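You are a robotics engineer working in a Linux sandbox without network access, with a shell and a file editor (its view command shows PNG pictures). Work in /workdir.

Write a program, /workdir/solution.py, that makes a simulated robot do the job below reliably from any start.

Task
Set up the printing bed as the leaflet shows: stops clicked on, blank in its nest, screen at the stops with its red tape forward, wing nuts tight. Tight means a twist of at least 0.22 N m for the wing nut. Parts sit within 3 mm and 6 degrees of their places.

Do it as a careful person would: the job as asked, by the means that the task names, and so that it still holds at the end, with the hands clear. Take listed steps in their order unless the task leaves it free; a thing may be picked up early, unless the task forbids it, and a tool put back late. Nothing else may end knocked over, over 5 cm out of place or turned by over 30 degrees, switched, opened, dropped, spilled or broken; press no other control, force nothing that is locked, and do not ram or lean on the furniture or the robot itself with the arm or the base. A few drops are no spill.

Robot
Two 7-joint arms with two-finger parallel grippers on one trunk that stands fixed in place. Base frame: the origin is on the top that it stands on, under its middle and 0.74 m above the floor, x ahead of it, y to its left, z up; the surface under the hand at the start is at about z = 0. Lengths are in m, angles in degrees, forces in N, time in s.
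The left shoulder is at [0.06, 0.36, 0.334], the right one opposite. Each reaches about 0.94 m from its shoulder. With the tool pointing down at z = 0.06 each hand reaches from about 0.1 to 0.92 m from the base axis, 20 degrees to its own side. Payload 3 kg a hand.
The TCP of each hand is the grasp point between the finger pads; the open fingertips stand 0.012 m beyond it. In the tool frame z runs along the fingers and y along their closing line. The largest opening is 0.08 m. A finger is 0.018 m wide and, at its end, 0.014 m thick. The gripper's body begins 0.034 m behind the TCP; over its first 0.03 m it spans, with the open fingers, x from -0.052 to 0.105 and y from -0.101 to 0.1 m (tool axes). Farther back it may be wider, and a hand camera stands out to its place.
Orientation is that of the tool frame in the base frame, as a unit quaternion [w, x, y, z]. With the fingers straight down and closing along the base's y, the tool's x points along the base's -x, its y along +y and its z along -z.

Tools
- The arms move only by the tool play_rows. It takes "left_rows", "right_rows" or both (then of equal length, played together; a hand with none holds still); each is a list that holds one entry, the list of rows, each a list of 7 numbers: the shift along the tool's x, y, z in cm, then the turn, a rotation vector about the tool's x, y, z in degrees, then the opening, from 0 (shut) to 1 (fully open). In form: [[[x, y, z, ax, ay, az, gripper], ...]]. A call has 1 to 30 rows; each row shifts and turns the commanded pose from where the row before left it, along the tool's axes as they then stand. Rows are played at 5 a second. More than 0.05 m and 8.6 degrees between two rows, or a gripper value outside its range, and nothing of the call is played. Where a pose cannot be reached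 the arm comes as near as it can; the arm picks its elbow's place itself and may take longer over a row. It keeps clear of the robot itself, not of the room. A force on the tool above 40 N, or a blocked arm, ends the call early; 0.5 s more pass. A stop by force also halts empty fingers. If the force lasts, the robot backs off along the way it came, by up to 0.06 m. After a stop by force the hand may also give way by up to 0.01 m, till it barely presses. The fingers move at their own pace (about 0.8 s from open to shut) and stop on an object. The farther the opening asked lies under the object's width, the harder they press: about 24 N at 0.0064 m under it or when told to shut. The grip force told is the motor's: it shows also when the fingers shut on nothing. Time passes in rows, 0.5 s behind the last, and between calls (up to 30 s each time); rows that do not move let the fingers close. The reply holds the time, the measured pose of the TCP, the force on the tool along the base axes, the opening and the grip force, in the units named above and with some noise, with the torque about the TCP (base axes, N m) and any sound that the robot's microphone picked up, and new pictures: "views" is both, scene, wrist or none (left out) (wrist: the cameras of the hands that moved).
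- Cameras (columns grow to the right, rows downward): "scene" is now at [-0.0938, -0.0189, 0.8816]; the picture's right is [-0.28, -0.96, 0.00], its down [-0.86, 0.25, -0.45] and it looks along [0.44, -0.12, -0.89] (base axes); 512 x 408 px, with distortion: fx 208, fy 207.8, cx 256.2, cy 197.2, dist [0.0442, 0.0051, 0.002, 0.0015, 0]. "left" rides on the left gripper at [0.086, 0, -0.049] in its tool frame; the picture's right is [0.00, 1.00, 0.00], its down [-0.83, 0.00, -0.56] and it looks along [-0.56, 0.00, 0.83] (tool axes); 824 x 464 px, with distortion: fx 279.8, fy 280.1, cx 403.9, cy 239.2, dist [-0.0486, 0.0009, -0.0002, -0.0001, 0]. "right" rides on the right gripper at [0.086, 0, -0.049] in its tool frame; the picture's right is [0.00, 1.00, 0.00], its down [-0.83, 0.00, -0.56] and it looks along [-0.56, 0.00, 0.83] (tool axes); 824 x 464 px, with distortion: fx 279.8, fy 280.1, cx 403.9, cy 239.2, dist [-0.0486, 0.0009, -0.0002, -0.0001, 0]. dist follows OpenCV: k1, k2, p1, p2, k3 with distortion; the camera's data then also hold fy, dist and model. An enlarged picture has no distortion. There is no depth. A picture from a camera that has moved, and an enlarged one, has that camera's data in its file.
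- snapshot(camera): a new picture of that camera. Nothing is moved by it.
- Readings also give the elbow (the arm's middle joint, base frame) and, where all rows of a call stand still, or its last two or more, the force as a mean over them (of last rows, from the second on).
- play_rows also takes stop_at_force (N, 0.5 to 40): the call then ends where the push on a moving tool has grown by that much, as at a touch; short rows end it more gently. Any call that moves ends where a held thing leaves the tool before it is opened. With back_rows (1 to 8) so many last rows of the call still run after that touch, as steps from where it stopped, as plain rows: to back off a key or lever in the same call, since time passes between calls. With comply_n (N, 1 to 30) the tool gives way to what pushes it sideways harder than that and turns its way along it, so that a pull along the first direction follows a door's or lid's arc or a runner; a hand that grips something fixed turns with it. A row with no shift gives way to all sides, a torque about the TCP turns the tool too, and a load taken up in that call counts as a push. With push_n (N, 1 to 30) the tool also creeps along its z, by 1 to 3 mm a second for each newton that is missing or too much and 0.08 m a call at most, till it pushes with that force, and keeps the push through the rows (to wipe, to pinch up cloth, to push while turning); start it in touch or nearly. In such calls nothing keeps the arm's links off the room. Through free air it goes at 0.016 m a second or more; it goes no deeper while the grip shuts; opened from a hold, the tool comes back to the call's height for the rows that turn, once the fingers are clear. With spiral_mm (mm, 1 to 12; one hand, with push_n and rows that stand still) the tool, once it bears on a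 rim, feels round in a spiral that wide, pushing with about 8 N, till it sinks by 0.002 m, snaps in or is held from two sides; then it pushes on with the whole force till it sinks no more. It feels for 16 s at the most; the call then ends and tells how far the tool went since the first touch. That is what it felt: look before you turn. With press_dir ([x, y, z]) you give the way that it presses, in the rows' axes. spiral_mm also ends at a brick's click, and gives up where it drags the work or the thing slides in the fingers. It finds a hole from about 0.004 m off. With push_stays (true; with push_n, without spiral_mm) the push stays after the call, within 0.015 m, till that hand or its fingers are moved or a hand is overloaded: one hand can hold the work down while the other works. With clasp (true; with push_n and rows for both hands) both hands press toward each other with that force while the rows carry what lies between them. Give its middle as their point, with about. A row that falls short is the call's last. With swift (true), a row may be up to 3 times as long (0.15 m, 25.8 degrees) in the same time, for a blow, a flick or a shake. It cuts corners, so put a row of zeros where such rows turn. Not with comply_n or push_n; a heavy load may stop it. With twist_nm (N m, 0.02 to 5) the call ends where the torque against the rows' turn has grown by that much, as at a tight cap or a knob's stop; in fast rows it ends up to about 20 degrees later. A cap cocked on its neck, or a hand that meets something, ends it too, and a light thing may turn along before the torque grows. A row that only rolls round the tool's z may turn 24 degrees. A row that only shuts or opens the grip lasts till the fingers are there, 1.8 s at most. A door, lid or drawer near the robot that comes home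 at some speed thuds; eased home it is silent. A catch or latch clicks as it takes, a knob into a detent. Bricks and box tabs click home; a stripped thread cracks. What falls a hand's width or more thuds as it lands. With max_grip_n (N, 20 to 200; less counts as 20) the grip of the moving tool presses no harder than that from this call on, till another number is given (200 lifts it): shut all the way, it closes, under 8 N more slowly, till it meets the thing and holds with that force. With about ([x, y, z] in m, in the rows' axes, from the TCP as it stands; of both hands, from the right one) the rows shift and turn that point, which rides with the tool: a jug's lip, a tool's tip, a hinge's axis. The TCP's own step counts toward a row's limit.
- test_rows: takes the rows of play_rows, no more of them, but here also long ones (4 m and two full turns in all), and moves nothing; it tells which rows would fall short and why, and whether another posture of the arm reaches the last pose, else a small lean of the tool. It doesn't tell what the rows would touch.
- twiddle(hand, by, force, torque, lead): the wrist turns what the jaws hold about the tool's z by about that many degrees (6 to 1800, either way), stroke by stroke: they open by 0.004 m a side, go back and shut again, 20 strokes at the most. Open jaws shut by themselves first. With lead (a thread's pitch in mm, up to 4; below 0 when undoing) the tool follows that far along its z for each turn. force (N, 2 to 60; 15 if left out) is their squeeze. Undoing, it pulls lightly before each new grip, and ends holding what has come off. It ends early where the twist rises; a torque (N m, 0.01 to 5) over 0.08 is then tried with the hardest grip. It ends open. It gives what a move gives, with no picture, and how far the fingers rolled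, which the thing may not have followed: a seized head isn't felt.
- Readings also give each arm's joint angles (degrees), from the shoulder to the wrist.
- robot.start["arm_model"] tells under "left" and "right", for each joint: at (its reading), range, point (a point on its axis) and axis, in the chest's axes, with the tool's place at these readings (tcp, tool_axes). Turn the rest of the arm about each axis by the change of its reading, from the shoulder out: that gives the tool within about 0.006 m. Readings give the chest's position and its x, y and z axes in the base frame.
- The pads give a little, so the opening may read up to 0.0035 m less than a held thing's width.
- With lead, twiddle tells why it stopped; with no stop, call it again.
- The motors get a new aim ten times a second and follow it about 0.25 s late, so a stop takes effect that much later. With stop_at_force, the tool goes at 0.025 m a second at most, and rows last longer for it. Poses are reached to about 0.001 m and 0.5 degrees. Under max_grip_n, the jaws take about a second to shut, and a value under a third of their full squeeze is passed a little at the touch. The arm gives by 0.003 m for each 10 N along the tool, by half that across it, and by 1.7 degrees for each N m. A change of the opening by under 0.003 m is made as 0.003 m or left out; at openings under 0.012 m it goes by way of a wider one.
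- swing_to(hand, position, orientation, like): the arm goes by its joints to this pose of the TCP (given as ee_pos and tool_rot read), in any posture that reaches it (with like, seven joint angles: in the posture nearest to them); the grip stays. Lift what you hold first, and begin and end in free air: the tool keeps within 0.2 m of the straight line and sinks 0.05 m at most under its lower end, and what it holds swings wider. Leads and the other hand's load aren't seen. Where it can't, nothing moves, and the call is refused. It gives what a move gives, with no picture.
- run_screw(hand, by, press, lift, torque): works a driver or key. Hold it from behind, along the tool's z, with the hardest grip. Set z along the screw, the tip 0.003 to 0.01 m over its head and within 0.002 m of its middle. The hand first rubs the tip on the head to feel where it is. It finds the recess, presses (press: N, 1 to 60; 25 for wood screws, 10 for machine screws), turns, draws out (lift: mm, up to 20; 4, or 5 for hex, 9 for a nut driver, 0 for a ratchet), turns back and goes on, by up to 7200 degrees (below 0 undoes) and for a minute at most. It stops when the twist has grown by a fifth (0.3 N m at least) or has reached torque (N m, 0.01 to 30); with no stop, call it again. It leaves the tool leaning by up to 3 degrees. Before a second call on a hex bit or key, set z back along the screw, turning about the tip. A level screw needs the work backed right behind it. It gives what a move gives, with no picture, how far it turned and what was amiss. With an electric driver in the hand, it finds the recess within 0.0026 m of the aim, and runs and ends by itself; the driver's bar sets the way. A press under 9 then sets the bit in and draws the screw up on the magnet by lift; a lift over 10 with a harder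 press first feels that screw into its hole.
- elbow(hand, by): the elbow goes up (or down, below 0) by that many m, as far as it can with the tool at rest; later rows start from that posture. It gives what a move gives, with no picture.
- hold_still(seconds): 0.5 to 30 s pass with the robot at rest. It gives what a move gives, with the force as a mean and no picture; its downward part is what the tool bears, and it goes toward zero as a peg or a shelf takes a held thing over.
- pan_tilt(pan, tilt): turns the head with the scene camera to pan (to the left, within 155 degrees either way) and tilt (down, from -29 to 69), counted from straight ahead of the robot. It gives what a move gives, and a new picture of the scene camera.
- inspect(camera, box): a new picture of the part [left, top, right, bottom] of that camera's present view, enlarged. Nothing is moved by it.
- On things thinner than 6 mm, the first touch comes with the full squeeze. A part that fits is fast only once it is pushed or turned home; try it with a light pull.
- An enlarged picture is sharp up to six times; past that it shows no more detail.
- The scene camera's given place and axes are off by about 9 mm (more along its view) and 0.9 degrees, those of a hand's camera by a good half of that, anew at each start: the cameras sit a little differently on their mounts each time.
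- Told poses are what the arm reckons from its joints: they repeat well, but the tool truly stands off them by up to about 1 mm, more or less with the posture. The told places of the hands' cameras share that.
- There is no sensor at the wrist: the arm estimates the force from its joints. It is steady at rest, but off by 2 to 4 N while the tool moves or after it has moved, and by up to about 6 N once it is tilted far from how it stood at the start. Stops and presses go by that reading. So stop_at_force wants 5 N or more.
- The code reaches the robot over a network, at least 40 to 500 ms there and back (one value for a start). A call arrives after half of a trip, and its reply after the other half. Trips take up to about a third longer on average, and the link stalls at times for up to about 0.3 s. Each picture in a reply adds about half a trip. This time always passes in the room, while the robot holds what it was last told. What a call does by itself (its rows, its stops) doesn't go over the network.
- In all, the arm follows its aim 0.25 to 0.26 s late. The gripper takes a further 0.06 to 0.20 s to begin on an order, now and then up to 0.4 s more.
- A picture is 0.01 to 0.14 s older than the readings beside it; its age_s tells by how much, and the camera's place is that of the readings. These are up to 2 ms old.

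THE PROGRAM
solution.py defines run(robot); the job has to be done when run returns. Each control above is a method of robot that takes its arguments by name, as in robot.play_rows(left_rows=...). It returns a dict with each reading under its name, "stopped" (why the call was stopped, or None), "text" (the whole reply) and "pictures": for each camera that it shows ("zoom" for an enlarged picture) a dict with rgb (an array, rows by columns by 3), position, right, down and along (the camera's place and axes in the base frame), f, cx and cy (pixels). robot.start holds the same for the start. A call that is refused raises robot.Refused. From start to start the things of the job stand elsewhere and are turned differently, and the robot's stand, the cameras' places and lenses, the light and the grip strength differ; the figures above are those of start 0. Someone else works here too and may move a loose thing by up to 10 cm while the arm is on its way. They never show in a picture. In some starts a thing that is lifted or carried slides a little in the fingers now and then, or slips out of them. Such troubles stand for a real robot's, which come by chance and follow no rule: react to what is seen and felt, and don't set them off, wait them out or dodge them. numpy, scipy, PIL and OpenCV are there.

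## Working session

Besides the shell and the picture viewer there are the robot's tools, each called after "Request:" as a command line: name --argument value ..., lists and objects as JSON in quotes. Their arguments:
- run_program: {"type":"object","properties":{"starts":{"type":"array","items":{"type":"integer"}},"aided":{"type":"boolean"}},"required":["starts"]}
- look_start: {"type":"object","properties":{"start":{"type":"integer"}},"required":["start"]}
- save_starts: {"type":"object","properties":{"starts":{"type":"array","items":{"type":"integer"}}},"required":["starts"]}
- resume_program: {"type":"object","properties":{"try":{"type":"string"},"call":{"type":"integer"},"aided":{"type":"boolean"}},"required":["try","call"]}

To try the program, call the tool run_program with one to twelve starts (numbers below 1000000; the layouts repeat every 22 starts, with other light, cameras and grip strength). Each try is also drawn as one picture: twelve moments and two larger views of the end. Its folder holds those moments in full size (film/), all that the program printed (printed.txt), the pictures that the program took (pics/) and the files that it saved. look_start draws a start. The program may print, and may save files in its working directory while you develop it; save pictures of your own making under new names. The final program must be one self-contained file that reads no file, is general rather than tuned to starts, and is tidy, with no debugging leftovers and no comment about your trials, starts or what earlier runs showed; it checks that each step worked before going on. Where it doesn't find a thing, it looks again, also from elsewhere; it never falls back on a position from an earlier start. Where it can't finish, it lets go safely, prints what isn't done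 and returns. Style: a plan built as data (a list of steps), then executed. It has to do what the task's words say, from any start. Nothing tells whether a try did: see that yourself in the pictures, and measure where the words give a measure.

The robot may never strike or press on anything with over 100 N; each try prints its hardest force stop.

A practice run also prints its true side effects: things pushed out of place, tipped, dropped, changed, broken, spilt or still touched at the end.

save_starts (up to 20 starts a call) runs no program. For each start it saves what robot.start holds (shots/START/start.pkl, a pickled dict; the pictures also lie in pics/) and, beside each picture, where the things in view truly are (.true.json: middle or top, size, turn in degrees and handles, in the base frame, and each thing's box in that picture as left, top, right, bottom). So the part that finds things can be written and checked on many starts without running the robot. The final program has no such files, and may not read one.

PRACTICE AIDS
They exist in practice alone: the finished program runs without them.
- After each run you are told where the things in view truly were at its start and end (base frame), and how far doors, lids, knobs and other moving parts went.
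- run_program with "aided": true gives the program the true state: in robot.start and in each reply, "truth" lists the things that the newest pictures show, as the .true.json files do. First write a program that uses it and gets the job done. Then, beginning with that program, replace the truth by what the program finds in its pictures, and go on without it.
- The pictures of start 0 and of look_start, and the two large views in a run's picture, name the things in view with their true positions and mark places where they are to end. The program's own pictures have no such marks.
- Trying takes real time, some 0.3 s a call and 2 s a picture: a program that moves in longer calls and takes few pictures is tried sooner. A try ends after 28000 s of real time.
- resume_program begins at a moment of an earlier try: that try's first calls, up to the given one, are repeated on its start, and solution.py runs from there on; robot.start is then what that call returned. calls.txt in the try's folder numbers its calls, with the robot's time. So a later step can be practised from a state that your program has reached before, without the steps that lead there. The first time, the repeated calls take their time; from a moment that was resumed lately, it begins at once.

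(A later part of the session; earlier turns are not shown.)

```bash
cd /workdir; cat src/40_arm.py src/50_plan.py
```

```text
# ---------------------------------------------------------------- the arms

class Trouble(Exception):
    """Something did not go as planned; the step is to be taken up afresh."""


class GiveUp(Exception):
    """The job cannot be finished."""


class Chain:
    """An arm's kinematics, for many postures at once."""

    def __init__(self, model, chest):
        self.zero = np.radians(model["at"])
        self.low, self.high = np.radians(model["range"]).T
        self.points = moved(chest, model["point"])
        self.axes = np.array(model["axis"]) @ chest[:3, :3].T
        self.axes /= np.linalg.norm(self.axes, axis=1, keepdims=True)
        self.tool = shift(*moved(chest, model["tcp"]))
        self.tool[:3, :3] = Rotation.from_matrix(chest[:3, :3] @ np.array(model["tool_axes"]).T).as_matrix()

    def forward(self, joints):
        pose = np.tile(np.eye(4), (len(joints), 1, 1))
        points, axes = [], []
        for k, (point, axis) in enumerate(zip(self.points, self.axes)):
            points.append(pose[:, :3, :3] @ point + pose[:, :3, 3])
            axes.append(pose[:, :3, :3] @ axis)
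            angle, cross = (joints[:, k] - self.zero[k])[:, None, None], np.cross(np.eye(3), axis)
            link = np.tile(np.eye(4), (len(joints), 1, 1))
            link[:, :3, :3] += np.sin(angle) * cross + (1 - np.cos(angle)) * (cross @ cross)
            link[:, :3, 3] = point - link[:, :3, :3] @ point
            pose = pose @ link
        return pose @ self.tool, np.stack(points, 1), np.stack(axes, 1)

    def solve(self, goals, joints, rounds, pull=0.0):
        """Postures near the given ones that reach the goals, and which of them do."""
        margin = np.radians(3)
        for k in range(rounds + 1):
            tool, points, axes = self.forward(joints)
            twist = Rotation.from_matrix(goals[:, :3, :3] @ tool[:, :3, :3].transpose(0, 2, 1)).as_rotvec()
            error = np.c_[goals[:, :3, 3] - tool[:, :3, 3], 0.3 * twist]
            if k == rounds:
                return joints, np.linalg.norm(error, axis=1) < 1.5 * MM
            rates = np.concatenate([np.cross(axes, tool[:, None, :3, 3] - points), 0.3 * axes], 2)
            wish = -joints * [0, 0, 1, 0, 1, 0, 0] * pull * (k < rounds - 5)
            error -= np.einsum("nji,nj->ni", rates, wish)
            gains = np.linalg.solve(rates.transpose(0, 2, 1) @ rates + 4e-4 * np.eye(6), error[..., None])
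            step = wish + (rates @ gains)[..., 0]
            step *= np.minimum(1, 0.5 / (np.abs(step).max(1, keepdims=True) + 1e-9))
            joints = np.clip(joints + step, self.low + margin, self.high - margin)

    def seeds(self, goals):
        """Postures to begin from for each goal: elbow up and out to either side, wrist wound either way."""
        reach = goals[:, :3, 3] - 0.2 * goals[:, :3, 2] - self.points[0]
        heading = np.degrees(np.arctan2(reach[:, 1], reach[:, 0])) * self.axes[0, 2]
        kinds = np.array([[-0.7 * swivel, lean, swivel, 135, 0.5 * swivel, 55, roll]
                          for swivel, lean in ((0, 0), (-35, 0), (35, 0), (-75, 30), (75, 30), (-75, -50), (75, -50))
                          for roll in (-150, -45, 60)])
        return np.radians(kinds + heading[:, None, None] * np.eye(7)[0])

    def strain(self, joints):
        """A cost for joints near their ends, for twisted links and for a tightly folded elbow."""
        room = np.minimum(joints - self.low, self.high - joints)
        twisted = 0.25 * (joints[:, [2, 4]] ** 2).sum(1) + 4 * (np.abs(joints[:, 4]) > np.radians(105))
        folded = 2 * np.exp((np.degrees(joints[:, 3]) - 160) / 5)
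        return 3 * np.exp(-room / np.radians(8)).sum(1) + twisted + folded

    def balls(self, joints):
        """Centres and radii of balls that cover the arm: the first seven its pedestal."""
        tool, points, axes = self.forward(joints)
        shoulder, upper, elbow, wrist, flange = (points[:, k] for k in (0, 2, 3, 4, 6))
        fore = axes[:, 4] * np.sign(((wrist - elbow) * axes[:, 4]).sum(1))[:, None]
        along = tool[:, :3, 2]
        balls = [(shoulder - [0, 0, drop], r) for drop, r in ((0.3, 0.08), (0.23, 0.07), (0.15, 0.065), (0.07, 0.07))]
        balls += [(shoulder + axes[:, 1] * side, 0.065) for side in (-0.065, 0, 0.065)]
        balls += [(shoulder + (upper - shoulder) * k, 0.062) for k in (0.35, 0.65, 0.95)]
        balls += [(elbow + axes[:, 3] * side, 0.065) for side in (-0.05, 0.05)]
        balls += [(wrist - fore * back, 0.068) for back in (0.3, 0.2, 0.1)]
        balls += [(wrist, 0.075), (flange - along * 0.13, 0.055), (flange - along * 0.04, 0.06)]
        return np.stack([b for b, _ in balls], 1), np.array([r for _, r in balls])


class Arm:
    """`pose` is where the tool was last read, `aim` where it was last sent."""

    def __init__(self, robot, name):
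        start = robot.start
        self.robot, self.name, self.heard = robot, name, ""
        chest = shift(*start["chest position"])
        chest[:3, :3] = np.array(start["chest axes"]).T
        self.chain = Chain(start["arm_model"][name], chest)
        self.read(start)
        self.aim, self.opening = self.pose, self.width
        self.lens = start["pictures"][name]
        self.mount, self.fix = inverse(self.pose) @ told_pose(self.lens), np.eye(4)
        self.home = tool_at((0.38, self.chain.points[0, 1], 0.6), 0, 20)
        seed = self.chain.seeds(self.home[None])[:, 1]
        self.home_joints = self.chain.solve(self.home[None], seed, 40, pull=0.05)[0][0]

    def read(self, reply):
        w, x, y, z = reply[f"{self.name}_tool_rot"]
        self.pose = shift(*reply[f"{self.name}_ee_pos"])
        self.pose[:3, :3] = Rotation.from_quat([x, y, z, w]).as_matrix()
        self.joints = np.radians(reply[f"{self.name}_joint angles"])
        self.width = reply[f"{self.name}_gripper_width"]
        self.force, self.twist = np.array(reply[f"{self.name}_wrist_force"]), reply[f"{self.name}_wrist_torque"][2]
        self.heard += "".join(line for line in reply["text"].splitlines() if line.startswith("heard"))
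        return reply

    def row(self, step=np.eye(4), opening=None):
        values = step_of(step)
        opening = self.opening if opening is None else opening
        return [*(values[:3] * 100).tolist(), *np.degrees(values[3:]).tolist(), float(np.clip(opening / 0.08, 0, 1))]

    def line(self, start, goal, stride=0.04, degrees=8.0):
        """Rows that lead straight from one pose to another."""
        distance, angle = apart(start, goal)
        count = max(1, int(np.ceil(max(distance / stride, angle / degrees))))
        whole = step_of(inverse(start) @ goal)
        poses = [nudge(whole * k / count) for k in range(count + 1)]
        return [self.row(inverse(a) @ b) for a, b in zip(poses, poses[1:])]

    def roll(self, degrees, lead=0.0):
        """Rows that turn the tool about its z, and follow a thread with this lead."""
        count = int(abs(degrees) / 22) + 1
        return [self.row(shift(z=lead * degrees / 360 / count) @ turn(Z, degrees / count))] * count

    def follow(self, reply, aim):
        """Takes in the reply to a move toward this aim."""
        self.read(reply)
        self.aim = self.pose if reply["stopped"] else aim
        if "left the tool" in (reply["stopped"] or ""):
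            raise Trouble(f"the {self.name} hand has lost its hold")
        return reply

    def play(self, rows, **options):
        for k in range(0, len(rows), 30):
            aim = self.aim
            for row in rows[k:k + 30]:
                aim = aim @ nudge(np.r_[np.array(row[:3]) / 100, np.radians(row[3:6])])
            reply = self.robot.play_rows(**{f"{self.name}_rows": [rows[k:k + 30]]}, views="none", **options)
            if self.follow(reply, aim)["stopped"]:
                break
        return reply

    def move(self, goal, stride=0.04, **options):
        return self.play(self.line(self.aim, goal, stride), **options)

    def creep(self, goal, **options):
        """A short move that allows for how far the tool stands off its aim."""
        return self.move(goal @ inverse(self.pose) @ self.aim, 0.01, **options)

    def reach(self, goal, stride=0.04):
        """A move that has to arrive."""
        self.move(goal, stride)
        distance, angle = apart(self.pose, goal)
        if distance > 4 * MM or angle > 3:
            self.aim = self.pose
            raise Trouble(f"the {self.name} hand was held up")

    def ease(self, goal):
        """A move in small steps that ends where the tool falls behind; returns whether it got there."""
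        way = (goal - self.aim)[:3, 3]
        way /= np.linalg.norm(way) + 1e-9
        for row in self.line(self.aim, goal, 2 * MM):
            if self.play([row])["stopped"] or (self.aim - self.pose)[:3, 3] @ way > 2 * MM:
                return False
        return True

    def feel(self):
        """Feels round for the way down under a part that bears on a rim, and pushes the part in lightly."""
        self.play([self.row()] * 2, push_n=8, spiral_mm=3, press_dir=(-self.aim[2, :3]).tolist())
        self.aim = self.pose

    def let_go(self, opening):
        """Takes any push or pull off the part, then opens the jaws."""
        self.move(raised(self.aim, (self.pose - self.aim)[2, 3]), 2 * MM)
        self.grip(opening)

    def grip(self, opening):
        self.opening = opening
        return self.play([self.row()] * 2)

    def rest(self, seconds=0.5):
        return self.read(self.robot.hold_still(seconds=seconds))

    def reaches(self, poses):
        rows = [self.row(inverse(a) @ b) for a, b in zip([self.aim, *poses], poses)]
        return "short" not in self.robot.test_rows(**{f"{self.name}_rows": [rows]})["text"]

    def swing(self, goal, joints):
        """One swing by the joints; returns whether the robot took it on."""
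        x, y, z, w = Rotation.from_matrix(goal[:3, :3]).as_quat().tolist()
        try:
            reply = self.robot.swing_to(hand=self.name, position=goal[:3, 3].tolist(), orientation=[w, x, y, z],
                                        like=np.degrees(joints).tolist())
        except self.robot.Refused:
            return False
        if self.follow(reply, goal)["stopped"]:
            raise Trouble(f"the {self.name} arm was stopped on its way")
        return True

    def glide(self, start, end, goal=None):
        """Goes from one posture to another, in swings so short that the robot picks no way round of its own."""
        tools = self.chain.forward(np.linspace(start, end, 13))[0]
        goal, points = tools[-1] if goal is None else goal, tools[:, :3, 3]
        stray = np.linalg.norm(points - np.linspace(points[0], points[-1], 13), axis=1).max()
        sink = points[[0, -1], 2].min() - points[:, 2].min()
        if stray < 0.15 and sink < 0.04 and self.swing(goal, end):
            return
        if np.abs(end - start).max() < np.radians(20):
            return self.reach(goal)
        self.glide(start, (start + end) / 2)
        self.glide((start + end) / 2, end, goal)

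    def view(self, picture):
        """The picture with the tool's pose at its taking; the fingers hide what is behind them."""
        view = View(picture, self.fix)
        view.tool = view.told @ inverse(self.mount)
        view.blockers = [(Shape(hand_shape(max(self.width - 2 * MM, 0)).solids[:6]), view.tool)]
        return view

    def look(self):
        return self.view(self.robot.snapshot(camera=self.name)["pictures"][self.name])

    def look_at(self, points):
        """An enlarged picture of these points."""
        lens = View(self.lens)
        pixels = lens.pixels(moved(inverse(self.pose @ self.mount @ self.fix), points))
        low, high = np.clip(pixels.min(0) - 10, 0, lens.size), np.clip(pixels.max(0) + 10, 0, lens.size)
        span = max(*((high - low) / lens.size), 1 / 5) * lens.size
        if span[0] > 0.8 * lens.size[0]:
            return self.look()
        corner = np.clip((low + high - span) / 2, 0, lens.size - span)
        frame = np.r_[corner, corner + span].astype(int).tolist()
        return self.view(self.robot.inspect(camera=self.name, box=frame)["pictures"]["zoom"])


# ---------------------------------------------------------------- choosing postures

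MAST = np.array([[-0.005, 0, z] for z in np.arange(0.02, 0.9, 0.06)])
PILLARS = np.array([[0.06, 0.36, 0.103], [0.06, -0.36, 0.103], [-0.005, 0, 0.036]])  # x, y, radius kept clear


class Room:
    """All that the hands and arms have to keep clear of: the bench, boxes round known bodies, and the rest."""

    def __init__(self, bodies, land=None):
        self.land = land
        backs, halves = [inverse(shift(z=-0.5))], [[3, 3, 0.5]]
        for shape, pose in bodies + ([(land.walls, np.eye(4))] if land else []):
            for solid in shape.solids:
                low, high = solid.corners.min(0), solid.corners.max(0)
                backs.append(inverse(pose @ shift(*(low + high) / 2)))
                halves.append((high - low) / 2)
        self.backs, self.halves = np.array(backs), np.array(halves)

    def gaps(self, points):
        """Each point's distance from the nearest thing."""
        low, high = points.reshape(-1, 3).min(0), points.reshape(-1, 3).max(0)
        near = self.to_boxes((low + high) / 2, slice(None)) < np.linalg.norm(high - low) / 2 + 0.15
        near[0] = True
        gaps = self.to_boxes(points, near).min(-1)
        return np.minimum(gaps, self.land.gaps(points)) if self.land else gaps

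    def to_boxes(self, points, chosen):
        backs = self.backs[chosen]
        local = points @ backs[:, :3, :3].reshape(-1, 3).T + backs[:, :3, 3].ravel()
        beyond = np.abs(local.reshape(*points.shape[:-1], -1, 3)) - self.halves[chosen]
        return np.linalg.norm(np.maximum(beyond, 0), axis=-1) + np.minimum(beyond.max(-1), 0)


def skin(solids, spacing):
    """Points on the faces of these solids' bounding boxes."""
    points = []
    for solid in solids:
        low, high = solid.corners.min(0), solid.corners.max(0)
        grid = np.array(list(itertools.product(*(np.linspace(a, b, int((b - a) / spacing) + 2)
                                                 for a, b in zip(low, high)))))
        points.append(grid[(np.isclose(grid, low) | np.isclose(grid, high)).any(1)])
    return np.vstack(points)


@functools.lru_cache(maxsize=None)
def hand_skin(opening):
    solids = hand_shape(opening).solids
    return skin(solids[:4], 6 * MM), skin(solids[4:], 14 * MM)


def crowding(gaps, least, fade):
    """A cost that grows as the gaps close, and is endless under the least one."""
    return np.where(gaps < least, np.inf, np.exp(-np.maximum(gaps - least, 0) / fade))


def carried(poses, points):
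    return points @ poses[:, :3, :3].transpose(0, 2, 1) + poses[:, None, :3, 3]


def hand_cost(room, pose, opening):
    """How near the hand comes to things and the robot; the fingertips may all but touch what they stand over."""
    fingers, body = (moved(pose, points) for points in hand_skin(opening))
    points = np.vstack([pose[:3, 3], fingers, body])
    to_pillars = np.linalg.norm(points[:, None, :2] - PILLARS[:, :2], axis=2) - PILLARS[:, 2]
    to_pillars[0] -= 25 * MM
    fingers[:, 2] = np.maximum(fingers[:, 2] + 0.5 * MM, fingers[:, 2].min() + 0.8 * MM)
    return float(2 * crowding(room.gaps(fingers).min(), 0.3 * MM, 3 * MM)
                 + 3 * crowding(room.gaps(body).min(), 3 * MM, 8 * MM)
                 + 5 * crowding(to_pillars.min(), -1 * MM, 6 * MM))


def arm_gaps(arm, other, room, joints):
    """How far these postures stay beyond a safe distance from the rest of the robot, the arm itself and the room."""
    centres, radii = arm.chain.balls(joints)
    tool = arm.chain.forward(joints)[0]
    hand = carried(tool, np.array([[0, -75, -65], [0, 0, -65], [0, 75, -65], [90, 0, -68], [0, 0, -5]]) * MM)
    parts, sizes = np.concatenate([centres[:, 7:], hand], 1), np.r_[radii[7:], 0.04, 0.045, 0.04, 0.03, 0.025]
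    far_centres, far_radii = other.chain.balls(other.home_joints[None])
    fixed = np.vstack([far_centres[0], MAST, moved(other.home, [0, 0, -0.05])])
    fixed_sizes = np.r_[far_radii[:7], far_radii[7:] + 0.03, np.full(len(MAST), 0.045), 0.14]
    to_robot = np.linalg.norm(parts[:, :, None] - fixed, axis=3) - sizes[:, None] - fixed_sizes
    to_self = np.linalg.norm(parts[:, 8:, None] - centres[:, None, :9], axis=3) - sizes[8:, None] - radii[:9]
    to_room = room.gaps(centres[:, 7:]) - radii[7:] - np.r_[[0.04] * 6, [0.01] * 5]
    return np.c_[to_robot.min((1, 2)), to_self.min((1, 2)), to_room.min(1)]


def arm_cost(arm, other, room, joints):
    return arm.chain.strain(joints) + 3 * crowding(arm_gaps(arm, other, room, joints), 0, 0.015).sum(1)


def postures(arm, other, room, paths):
    """For each path of poses, the cost of the best way to follow it and the posture to begin in."""
    seeds = arm.chain.seeds(paths[:, -1])
    count = seeds.shape[1]
    goals = np.repeat(paths, count, 0)
    joints, fine = arm.chain.solve(goals[:, -1], seeds.reshape(-1, 7), 25, pull=0.02)
    cost = np.where(fine, 0.0, np.inf)
    for k in reversed(range(paths.shape[1])):
        live = np.flatnonzero(np.isfinite(cost))
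        if len(live):
            joints[live], fine = arm.chain.solve(goals[live, k], joints[live], 6)
            here = np.where(fine, arm_cost(arm, other, room, joints[live]), np.inf)
            cost[live] = np.maximum(cost[live], here)
    cost = (cost + 0.05 * np.abs(joints - arm.joints).max(1)).reshape(-1, count)
    return cost.min(1), joints.reshape(-1, count, 7)[np.arange(len(paths)), cost.argmin(1)]


def route(arm, other, room, end, load):
    """The postures to pass from the present one to the end, so that the arm, the hand and the load stay clear."""
    points = np.vstack([hand_skin(0.08)[1][::7], [0, 0, 0.012], *load])

    def gaps(joints):
        to_room = room.gaps(carried(arm.chain.forward(joints)[0], points)).min() - 0.02
        return np.r_[arm_gaps(arm, other, room, joints).min(0), to_room]

    def shortfall(stops):
        return max((least - gaps(np.linspace(a, b, 22))).max() for a, b in zip(stops, stops[1:]))

    ends = np.array([arm.joints, end])
    least, highs = np.minimum(gaps(ends), 0) - 1 * MM, arm.chain.forward(ends)[0]
    highs[:, 2, 3] = np.maximum(highs[:, 2, 3], 0.4)
    (up, over), home = arm.chain.solve(highs, ends, 15)[0], arm.home_joints
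    aside = (home + ends.sum(0)) / 3 + np.random.default_rng(0).normal(0, 0.5, (60, 7))
    vias = [[], [up], [over], [home], [up, over], [up, home], [home, over], [up, home, over]]
    vias += [[joints] for joints in np.clip(aside, arm.chain.low + 0.1, arm.chain.high - 0.1)]
    routes = [[arm.joints, *via, end] for via in vias]
    best = next((stops for stops in routes if shortfall(stops) <= 0), None) or min(routes, key=shortfall)
    if shortfall(best) > 0.012:
        raise Trouble(f"the {arm.name} arm finds no clear way")
    return best
```

```bash
cd /workdir; cat src/60_crew.py src/70_hands.py
```

```text
# ---------------------------------------------------------------- moving about and keeping track

def hover(pose, height=0.14):
    """Above a pose, and a little back along the fingers if these lean."""
    back = Z - 0.5 * pose[:3, 2]
    return shift(*back / back[2] * height) @ pose


def approach(pose, gap=0.04):
    """The way to a pose from free air."""
    return [hover(raised(pose, gap), 0.1), raised(pose, gap), pose]


def around(point, radius):
    return point[0] - radius, point[0] + radius, point[1] - radius, point[1] + radius


class Bench:
    """The two arms and what is known of the bench."""

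    def __init__(self, robot):
        self.arms = [Arm(robot, "left"), Arm(robot, "right")]
        self.skilled = []
        self.bed, self.built, self.land = None, BED, None
        self.loose, self.mounted, self.fixed = [], [], []
        self.overviews, self.met, self.shunned = [], [], []

    def other(self, arm):
        return self.arms[arm is self.arms[0]]

    def bodies(self, but=None):
        bed = [] if self.bed is None else [(self.built, self.bed)]
        return bed + self.fixed + [(thing.kind.shape, thing.pose) for thing in self.loose if thing is not but]

    def room(self, but=None):
        return Room(self.bodies(but), self.land)

    def rate(self, arm, paths, openings, but=None):
        """The cost of each path, which begins in free air, and the posture to begin it in."""
        room, paths = self.room(but), np.array(paths)
        cost = np.array([max(hand_cost(room, pose, opening) for pose in path[min(1, len(path) - 1):])
                         for path, opening in zip(paths, np.broadcast_to(openings, len(paths)))])
        joints, live = np.zeros((len(paths), 7)), np.isfinite(cost)
        if live.any():
            strain, joints[live] = postures(arm, self.other(arm), room, paths[live])
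            cost[live] += strain
        failures = np.array([sum(hand is arm and np.all(np.less(apart(pose, path[-1]), (0.02, 12)))
                                 for hand, pose in self.shunned) for path in paths])
        return cost + np.where(failures > 2, np.inf, 4 * failures), joints

    def rise(self, arm):
        """Straight up out of the work, then on into free air."""
        missing = 0.17 - arm.aim[2, 3]
        if missing > 0.02:
            first = raised(arm.aim, min(0.04, missing / 2))
            arm.play(arm.line(arm.aim, first, 0.02) + arm.line(first, hover(first, 0.17 - first[2, 3])))

    def go(self, arm, pose, joints, load=()):
        """Out of the work, and through free air to a pose."""
        self.rise(arm)
        stops = route(arm, self.other(arm), self.room(), joints, load)
        for start, end in zip(stops, stops[1:]):
            arm.glide(start, end, pose if end is stops[-1] else None)

    def park(self, arm):
        if apart(arm.aim, arm.home)[0] > 0.01:
            self.go(arm, arm.home, arm.home_joints)

    def travel(self, arm, pose, joints, load=()):
        self.park(self.other(arm))
        self.go(arm, pose, joints, load)

    def come_over(self, arm, path, joints, load=()):
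        """To the beginning of a path, making sure that the rest of it is in reach."""
        self.shunned.append((arm, path[-1]))
        self.travel(arm, path[0], joints, load)
        if not arm.reaches(path[1:]):
            raise Trouble(f"the {arm.name} hand would fall short")
        self.shunned.pop()

    def visit(self, arms, poses):
        """Takes whichever arm suits best to the pose that suits it best; returns that arm or None."""
        rated = [(cost, joints, arm, pose) for arm in arms
                 for cost, joints, pose in zip(*self.rate(arm, [[pose] for pose in poses], 0.08), poses)]
        cost, joints, arm, pose = min(rated, key=lambda entry: entry[0])
        try:
            if np.isfinite(cost):
                self.travel(arm, pose, joints)
                arm.rest()
                return arm
        except Trouble:
            pass
        return None

    # ---- the bed

    def spot_bed(self, view, area):
        for _, point, yaw in sightings(view, BEDS, area, 0.3)[:3]:
            guess = flat(point[0], point[1], yaw) @ at(0, -12, 0)
            fit = Fit([view], self.built, guess, reaches=(16, 12, 8, 5, 3, 2))
            if fit.quality > 0.35:
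                self.bed = fit.pose
                return True
        return False

    def find_bed(self):
        area = (0.05, 0.75, -1.0, 1.0)
        for arm in self.arms:
            self.park(arm)
        if any(self.spot_bed(arm.look(), area) for arm in self.arms):
            return
        for y in (0, 0.45, -0.45):
            arm = self.visit(self.arms, [tool_at((0.36, y, 0.45), 0, 20)])
            if arm and self.spot_bed(arm.look(), area):
                return
        raise Trouble("the bed is not to be seen")

    def learn_camera(self, arm):
        """Looks at the bed from several sides, to learn how the camera truly sits on this hand."""
        views, mounts = [], []
        for yaw, pitch, distance in ((0, 34, 0.27), (-70, -8, 0.24), (0, -8, 0.22), (70, -8, 0.24), (170, 20, 0.22)):
            poses = []
            for swerve in (0, -25, 25):
                tool = tool_at((0, 0, 0), yaw + swerve, pitch)
                camera = tool @ arm.mount
                poses.append(shift(*moved(self.bed, [0, 0.012, 0.03]) - distance * camera[:3, 2] - camera[:3, 3]) @ tool)
            if self.visit([arm], [raised(pose, max(0, 0.17 - pose[2, 3])) for pose in poses]):
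                views.append(arm.look())
                mounts.append(step_of(inverse(arm.pose @ arm.mount) @ views[-1].told))
        if len(views) >= 2:
            bed, fix, quality = calibrate(views, self.bed, 1.5 * MM if self.skilled else 20 * MM)
            if quality > 0.45:
                arm.mount, arm.fix = arm.mount @ nudge(np.mean(mounts, 0)), fix
                self.bed = flat(*bed[:2, 3], yaw_of(bed))
                self.skilled.append(arm)

    def refit_bed(self, views, others=()):
        """The bed's pose as these views show it; it is loose, and may have shifted."""
        others, spread = [*others, *self.bodies()[1:]], np.array([0.01, 0.01, 0.001, 0.004, 0.004, 0.1])
        fit = max((Fit(views, self.built, self.bed, spread, reaches, others=others)
                   for reaches in ((4, 2.5, 1.2, 0.7), (10, 6, 4, 2.5, 1.2, 0.7))), key=QUALITY)
        if fit.quality < 0.3:
            return None
        self.bed = flat(*fit.pose[:2, 3], yaw_of(fit.pose))
        return fit.pose

    # ---- the loose parts

    def supports(self, view, kind, point, yaw):
        """Frames on the known surfaces that would bear a thing which shows at the point."""
        room, eye, frames = Room(self.bodies()), view.pose[:3, 3], []
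        feet = np.array([[a * kind.patch[0], b * kind.patch[1], 0] for a in (0, -1, 1) for b in (0, -1, 1)]) * MM
        for level in (0, BLOCK, PLATE, PLATE + 5, PADS + 1, RAIL + 0.5, RAIL + 10.7):
            x, y, _ = eye + (point - eye) * (eye[2] - (level + kind.patch[2]) * MM) / (eye[2] - point[2])
            frame = flat(x, y, yaw, level * MM)
            under, over = room.gaps(moved(frame, [feet - 1 * MM * Z, feet + 2 * MM * Z]))
            if ((under < 0.6 * MM) & (over > 0)).any() or kind is BLANKS and level == BLOCK:
                frames.append(frame)
        return frames

    def close_look(self, arm, thing):
        size = np.hypot(*thing.kind.patch[:2]) * MM + 12 * MM
        return arm.look_at(np.vstack([moved(thing.base, circle(0, 0, 0, size, 8)), thing.corners]))

    def spares(self, kind):
        return [thing for thing in self.loose if thing.kind is kind]

    def places(self, kind):
        """Where the known parts of this kind are, loose or on the bed."""
        return ([thing.pose for thing in self.spares(kind)]
                + [self.bed @ seat for other, seat in self.mounted if other is kind])

    def is_known(self, kind, frame):
        return any(np.linalg.norm((pose - frame)[:2, 3]) < 15 * MM for pose in self.places(kind))

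    def scan(self, arm, kinds, area, least):
        """Adds the parts of these kinds that the arm's camera shows in the area."""
        view = arm.look()
        for kind in kinds:
            for _, point, yaw in sightings(view, kind, area, least, self.bodies()[least < 0.4:])[:6]:
                frames = self.supports(view, kind, point, yaw)
                if len(self.places(kind)) == kind.number or not frames or self.is_known(kind, frames[0]):
                    continue
                close = self.close_look(arm, Thing(kind, kind.lies[0], frames[0]))
                thing = recognise(close, kind, frames, self.bodies())
                if thing.quality > SURE and not self.is_known(kind, thing.frame):
                    self.loose.append(thing)
                    self.met.append((kind.shape, thing.pose))
        return view

    def lookouts(self, wide):
        """Poses that overlook the bench round the bed."""
        middle = self.bed[1, 3]
        stands = [(0.35, middle + side, 0.38, 0) for side in (0.28, 0, -0.3)]
        if wide:
            stands += [(0.3, middle + side, 0.3, yaw) for side, yaw in ((0.2, 180), (-0.25, 180), (-0.5, 0), (0.42, 0))]
        return [[tool_at(stand[:3], stand[3] + swerve, 22) for swerve in (0, -20, 20)] for stand in stands]

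    def search_area(self):
        return 0.0, 0.72, self.bed[1, 3] - 0.66, self.bed[1, 3] + 0.62

    def survey(self):
        self.find_bed()
        for arm in sorted(self.arms, key=lambda arm: abs(arm.home[1, 3] - self.bed[1, 3])):
            self.learn_camera(arm)
        if not self.skilled:
            raise Trouble("neither camera shows the bed well")
        self.met.append((BED, self.bed))
        for poses in self.lookouts(wide=False):
            arm = self.visit(self.skilled, poses)
            if arm:
                self.overviews.append(self.scan(arm, PARTS, self.search_area(), 0.5))
        self.land = Land(self.overviews, self.met)

    def seek(self, kind, near):
        """Looks for a part of this kind, first round the given point, ever less choosy about its colour."""
        known = len(self.spares(kind))
        for least, wide in ((0.5, False), (0.2, True), (0.07, True)):
            for poses in sorted(self.lookouts(wide), key=lambda poses: abs(poses[0][1, 3] - near[1])):
                arm = self.visit(self.skilled, poses)
                if arm:
                    self.scan(arm, [kind], self.search_area(), least)
                if len(self.spares(kind)) > known:
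                    self.land = Land(self.overviews, self.met)
                    return True
        return False


# ---------------------------------------------------------------- picking up and putting down

class Way(NamedTuple):
    cost: float
    arm: Arm
    thing: Thing
    grasp: Grasp
    joints: np.ndarray


class Load:
    """A part in a hand; `pose` is its pose in the tool's frame, and `meant` the one that the grasp was to give."""

    def __init__(self, arm, thing, grasp):
        self.arm, self.kind, self.lie, self.grasp = arm, thing.kind, thing.lie, grasp
        self.pose, self.meant = inverse(arm.pose) @ thing.pose, inverse(grasp.tool) @ thing.lie.pose
        self.use, self.setbacks = grasp.use, 0

    @property
    def corners(self):
        return moved(self.pose, self.kind.shape.corners)

    @property
    def tilt(self):
        """How far it has turned in the pads, about their closing line, in degrees."""
        return float(np.degrees(step_of(self.pose @ inverse(self.meant))[4]))

    def is_lost(self):
        return self.arm.width < 2 * MM


def way_in(step, bed, yaw, held):
    """The tool's poses that lead a held part into its seat."""
    return [shift(*bed[:3, :3] @ offset * MM) @ bed @ step.seat @ turn(Z, yaw) @ inverse(held) for offset in step.way_in]


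class Hands(Bench):
    """Takes the loose parts up, and sets them down where and as they can be taken better."""

    IN_HAND = np.array([0.003, 0.0003, 0.003, 0.02, 0.1, 0.02])

    def __init__(self, robot):
        super().__init__(robot)
        self.load, self.detours = None, 0

    def seatings(self, arm, step, helds):
        """For each pose in the hand and each turn of the seat: the cost, the first posture and the path.

        The path begins where the part leaves the camera a view of the bed.
        """
        paths = []
        for held, yaw in itertools.product(helds, step.turns):
            poses = way_in(step, self.bed, yaw, held)
            aside = shift(*1.5 * (poses[0] @ held - poses[0])[:2, 3])
            paths.append([aside @ hover(poses[0], 0.1), hover(poses[0], 0.1), poses[0], raised(poses[-1], 1 * MM)])
        paths = np.array(paths)
        _, first, which = np.unique(paths.round(3).reshape(len(paths), -1) + 0.0, True, True, axis=0)
        cost, joints = self.rate(arm, paths[first], step.release * MM)
        shape = len(helds), len(step.turns)
        return cost[which].reshape(shape), joints[which].reshape(*shape, 7), paths.reshape(*shape, -1, 4, 4)

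    def handicaps(self, step):
        """For each arm and grasp, what seating the part costs beyond the cheapest way."""
        lie = step.kind.lies[0]
        grasps = [grasp for grasp in lie.grasps if grasp.use == "fit"]
        helds = [inverse(grasp.tool) @ lie.pose for grasp in grasps]
        costs = {(arm, id(grasp)): cost for arm in self.skilled
                 for grasp, cost in zip(grasps, self.seatings(arm, step, helds)[0].min(1))}
        least = min(costs.values())
        if not np.isfinite(least):
            raise GiveUp(f"no hand reaches the place of the {step.name}")
        return {key: cost - least for key, cost in costs.items()}

    def ways(self, things, handicaps, uses=("fit", "right", "shunt"), but=None):
        """Every way to take one of the things up, with what it costs to bring it to its seat."""
        ways, onward = [], {"right": 2.0, "shunt": 6.0 + 4 * self.detours}
        pairs = [(thing, grasp) for thing in things for grasp in thing.grasps() if grasp.use in uses]
        for arm in self.skilled:
            cost, joints = self.rate(arm, [approach(thing.frame @ grasp.tool) for thing, grasp in pairs],
                                     [grasp.gape for _, grasp in pairs], but)
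            cost += [grasp.cost + (onward.get(grasp.use) or handicaps[arm, id(grasp)]) for _, grasp in pairs]
            ways += [Way(c, arm, *pair, j) for c, pair, j in zip(cost, pairs, joints)]
        return ways

    def fetch(self, step):
        if len(self.places(step.kind)) < step.kind.number:
            self.seek(step.kind, self.bed[:3, 3])
        if not self.spares(step.kind):
            raise GiveUp(f"no {step.kind.name} is to be seen")
        handicaps = self.handicaps(step)
        ways = [way for thing in self.spares(step.kind) for way in self.ways([thing], handicaps, but=thing)]
        way = min(ways, key=lambda way: way.cost)
        if not np.isfinite(way.cost):
            self.loose.remove(way.thing)
            raise Trouble(f"no hand can take the {step.kind.name} where it lies")
        self.take(way.arm, way.thing, way.grasp, way.joints)

    def locate(self, arm, thing, closely):
        """The thing as it lies now; if that is not as it was, the plan is off."""
        kind, others = thing.kind, self.bodies(thing)
        view = self.close_look(arm, thing)
        found = settle([view], thing, (3, 2, 1.2, 0.7), others)
        for frames in ([thing.base], [at(x, y, 0) @ thing.base for x in (-4, 4) for y in (-4, 4)]):
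            if found.quality < CERTAIN or not closely and len(frames) == 1:
                rival = recognise(view, kind, frames, others)
                found = rival if rival.quality > found.quality + 0.05 else oriented([view], found, others)
        self.loose.remove(thing)
        if found.quality < SURE:
            self.rise(arm)
            self.scan(arm, [kind], around(thing.frame[:3, 3], 0.16), 0.4)
            raise Trouble(f"the {kind.name} is not where it was")
        self.loose.append(found)
        distance, angle = apart(thing.frame, found.frame)
        if found.lie is not thing.lie or distance > 8 * MM or angle > 12:
            raise Trouble(f"the {kind.name} lies otherwise than it seemed")
        return found

    def take(self, arm, thing, grasp, joints):
        self.come_over(arm, approach(thing.frame @ grasp.tool), joints)
        arm.grip(grasp.gape)
        thing = self.locate(arm, thing, closely=False)
        self.shunned.append((arm, thing.frame @ grasp.tool))
        arm.reach(raised(thing.frame @ grasp.tool, 0.04), 0.03)
        thing = self.locate(arm, thing, closely=True)
        goal = thing.frame @ grasp.tool
        arm.creep(raised(goal, 0.02))
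        arm.creep(goal, stop_at_force=12)
        if apart(arm.pose, goal)[0] > 2.5 * MM:
            raise Trouble(f"the fingers met something on the way to the {thing.kind.name}")
        load = Load(arm, thing, grasp)
        arm.grip(0)
        least = 8 * MM if grasp.use == "shunt" else grasp.width - 4 * MM
        if not least < arm.width < grasp.width + 2.5 * MM:
            arm.grip(grasp.gape)
            raise Trouble(f"the fingers did not close on the {thing.kind.name} as they should")
        if thing.base[2, 3] > (PLATE - 2) * MM and not arm.ease(raised(arm.aim, 0.026)):
            arm.let_go(grasp.gape)
            raise Trouble(f"the {thing.kind.name} is caught on the bed")
        self.shunned.pop()
        self.loose.remove(thing)
        self.load = load
        if thing.kind is BLANKS and abs(thing.base[2, 3] - BLOCK * MM) < 1 * MM:
            self.fixed.append((WOOD, thing.base))
        self.rise(arm)
        self.mind_load()

    def mind_load(self, view=None):
        """Sees how the part sits in the fingers; it may have slid in them or out of them."""
        load = self.load
        arm, shape = load.arm, load.kind.shape
        if load.is_lost():
            raise Trouble(f"the {load.kind.name} has slipped out of the fingers")
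        view = view or arm.look_at(moved(arm.pose @ load.pose, shape.corners * 1.3))

        def fitted(start, reaches):
            return Fit([view], shape, view.tool @ start, self.IN_HAND, reaches, view.tool, self.bodies())

        fit = fitted(load.pose, (3, 2, 1.2, 0.6, 0.4))
        if fit.quality < 0.5 or apart(fit.pose, view.tool @ load.pose)[0] > 2 * MM:
            starts = [at(x, 0, z) @ turn(Y, tilt) @ load.pose for x in (-5, 0, 5) for z in (0, 6) for tilt in (-15, 0, 15)]
            start = max((fitted(start, (4, 2.5, 1.2)) for start in [*starts, load.meant]), key=QUALITY)
            fit = max(fit, fitted(inverse(view.tool) @ start.pose, (1.2, 0.6, 0.4)), key=QUALITY)
        if fit.quality > 0.3:
            load.pose = inverse(view.tool) @ fit.pose
        if load.use == "fit" and (fit.quality < 0.3 or abs(load.tilt) > 12):
            load.use = "shunt"
            raise Trouble(f"the {load.kind.name} sits badly in the fingers")
        return fit.pose

    def free_spots(self, arm, radius):
        """Bare places on the bench, handy for this arm and apart from one another."""
        points = ground((0.1, 0.66, self.bed[1, 3] - 0.6, self.bed[1, 3] + 0.6), 0.01, 4 * MM)
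        space = 0.01 * ndimage.distance_transform_edt(np.pad(self.room().gaps(points) > 3.5 * MM, 1))[1:-1, 1:-1]
        spread = np.linalg.norm(points[..., :2] - arm.chain.points[0, :2], axis=2)
        to_bed = np.linalg.norm(points - self.bed[:3, 3], axis=2)
        merit = 3 * np.minimum(space - radius, 0.09) - np.abs(spread - 0.42) - 0.3 * to_bed
        merit[(space < radius + 0.025) | (points[..., 0] < 0.2) | (spread < 0.24)] = -np.inf
        spots = []
        while np.isfinite(merit.max()) and len(spots) < 7:
            spots.append(points[np.unravel_index(merit.argmax(), merit.shape)] * [1, 1, 0])
            merit[np.linalg.norm(points - spots[-1], axis=2) < 0.07] = -np.inf
        return spots

    def landing(self, spot, yaw):
        """The tool's pose that sets the load down on the spot, and the thing that then rests there."""
        load = self.load
        lie = load.kind.lies[0] if load.use == "right" else load.lie
        tool = tool_at((0, 0, 0), yaw, np.clip(load.grasp.pitch - load.tilt, -30, 45))
        part = tool @ load.pose
        lowest = min(moved(tool, load.corners)[:, 2].min(), moved(tool, hand_skin(0.0)[0])[:, 2].min() - 0.8 * MM)
        middle = moved(part, load.kind.shape.corners.mean(0))
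        tool = shift(*spot[:2] - middle[:2], 0.2 * MM - lowest) @ tool
        frame = tool @ load.pose @ inverse(lie.pose)
        return tool, Thing(load.kind, lie, flat(*frame[:2, 3], yaw_of(frame)))

    def put_down(self, step):
        """Sets the load down, upright if it was taken for that, where it can best be taken again."""
        load = self.load
        arm, gape = load.arm, load.grasp.gape
        radius = np.hypot(*load.kind.patch[:2]) * MM
        choices = [(spot, yaw) for spot in self.free_spots(arm, radius) for yaw in ROUND]
        if not choices:
            raise Trouble("there is no room on the bench")
        tools, things = zip(*(self.landing(*choice) for choice in choices))
        cost, joints = self.rate(arm, [approach(tool) for tool in tools], gape)
        best = np.argsort(cost)[:24]
        ways = self.ways([things[k] for k in best], self.handicaps(step), ("fit", "right"))
        onward = [min([20] + [way.cost for way in ways if way.thing is things[k]]) for k in best]
        chosen = best[np.argmin(cost[best] + onward)]
        if not np.isfinite(cost[chosen]):
            raise Trouble("no bare place is in reach")
        self.come_over(arm, approach(tools[chosen]), joints[chosen], load.corners)
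        arm.rest()
        if load.setbacks < 6:
            self.check_bare(arm, choices[chosen][0], radius + 0.02)
        arm.reach(raised(tools[chosen], 0.025), 0.03)
        self.mind_load()
        tool, thing = self.landing(*choices[chosen])
        arm.creep(raised(tool, 0.008))
        arm.ease(raised(arm.aim, tool[2, 3] - arm.pose[2, 3]))
        arm.let_go(gape)
        self.load, self.detours = None, self.detours + 1
        self.loose.append(thing)
        self.rise(arm)

    def check_bare(self, arm, spot, radius):
        view, corners = arm.look(), self.load.corners / MM
        held = Shape([box(*np.c_[corners.min(0) - 8, corners.max(0) + 8].ravel()), box(*[-30, 30] * 3)])
        points = ground(around(spot, radius), CELL, 0)
        tone, shown = from_above(view, points, self.bodies())
        shown &= ~view.blocked(points.reshape(-1, 3), [(held, view.tool)]).reshape(shown.shape)
        strange = ndimage.binary_opening(shown & (evidence("bench", tone) < 0.1), np.ones((4, 4), bool))
        if strange.any():
            self.fixed.append((PATCH, shift(*points[strange].mean(0))))
            raise Trouble("something lies on the chosen place")
```

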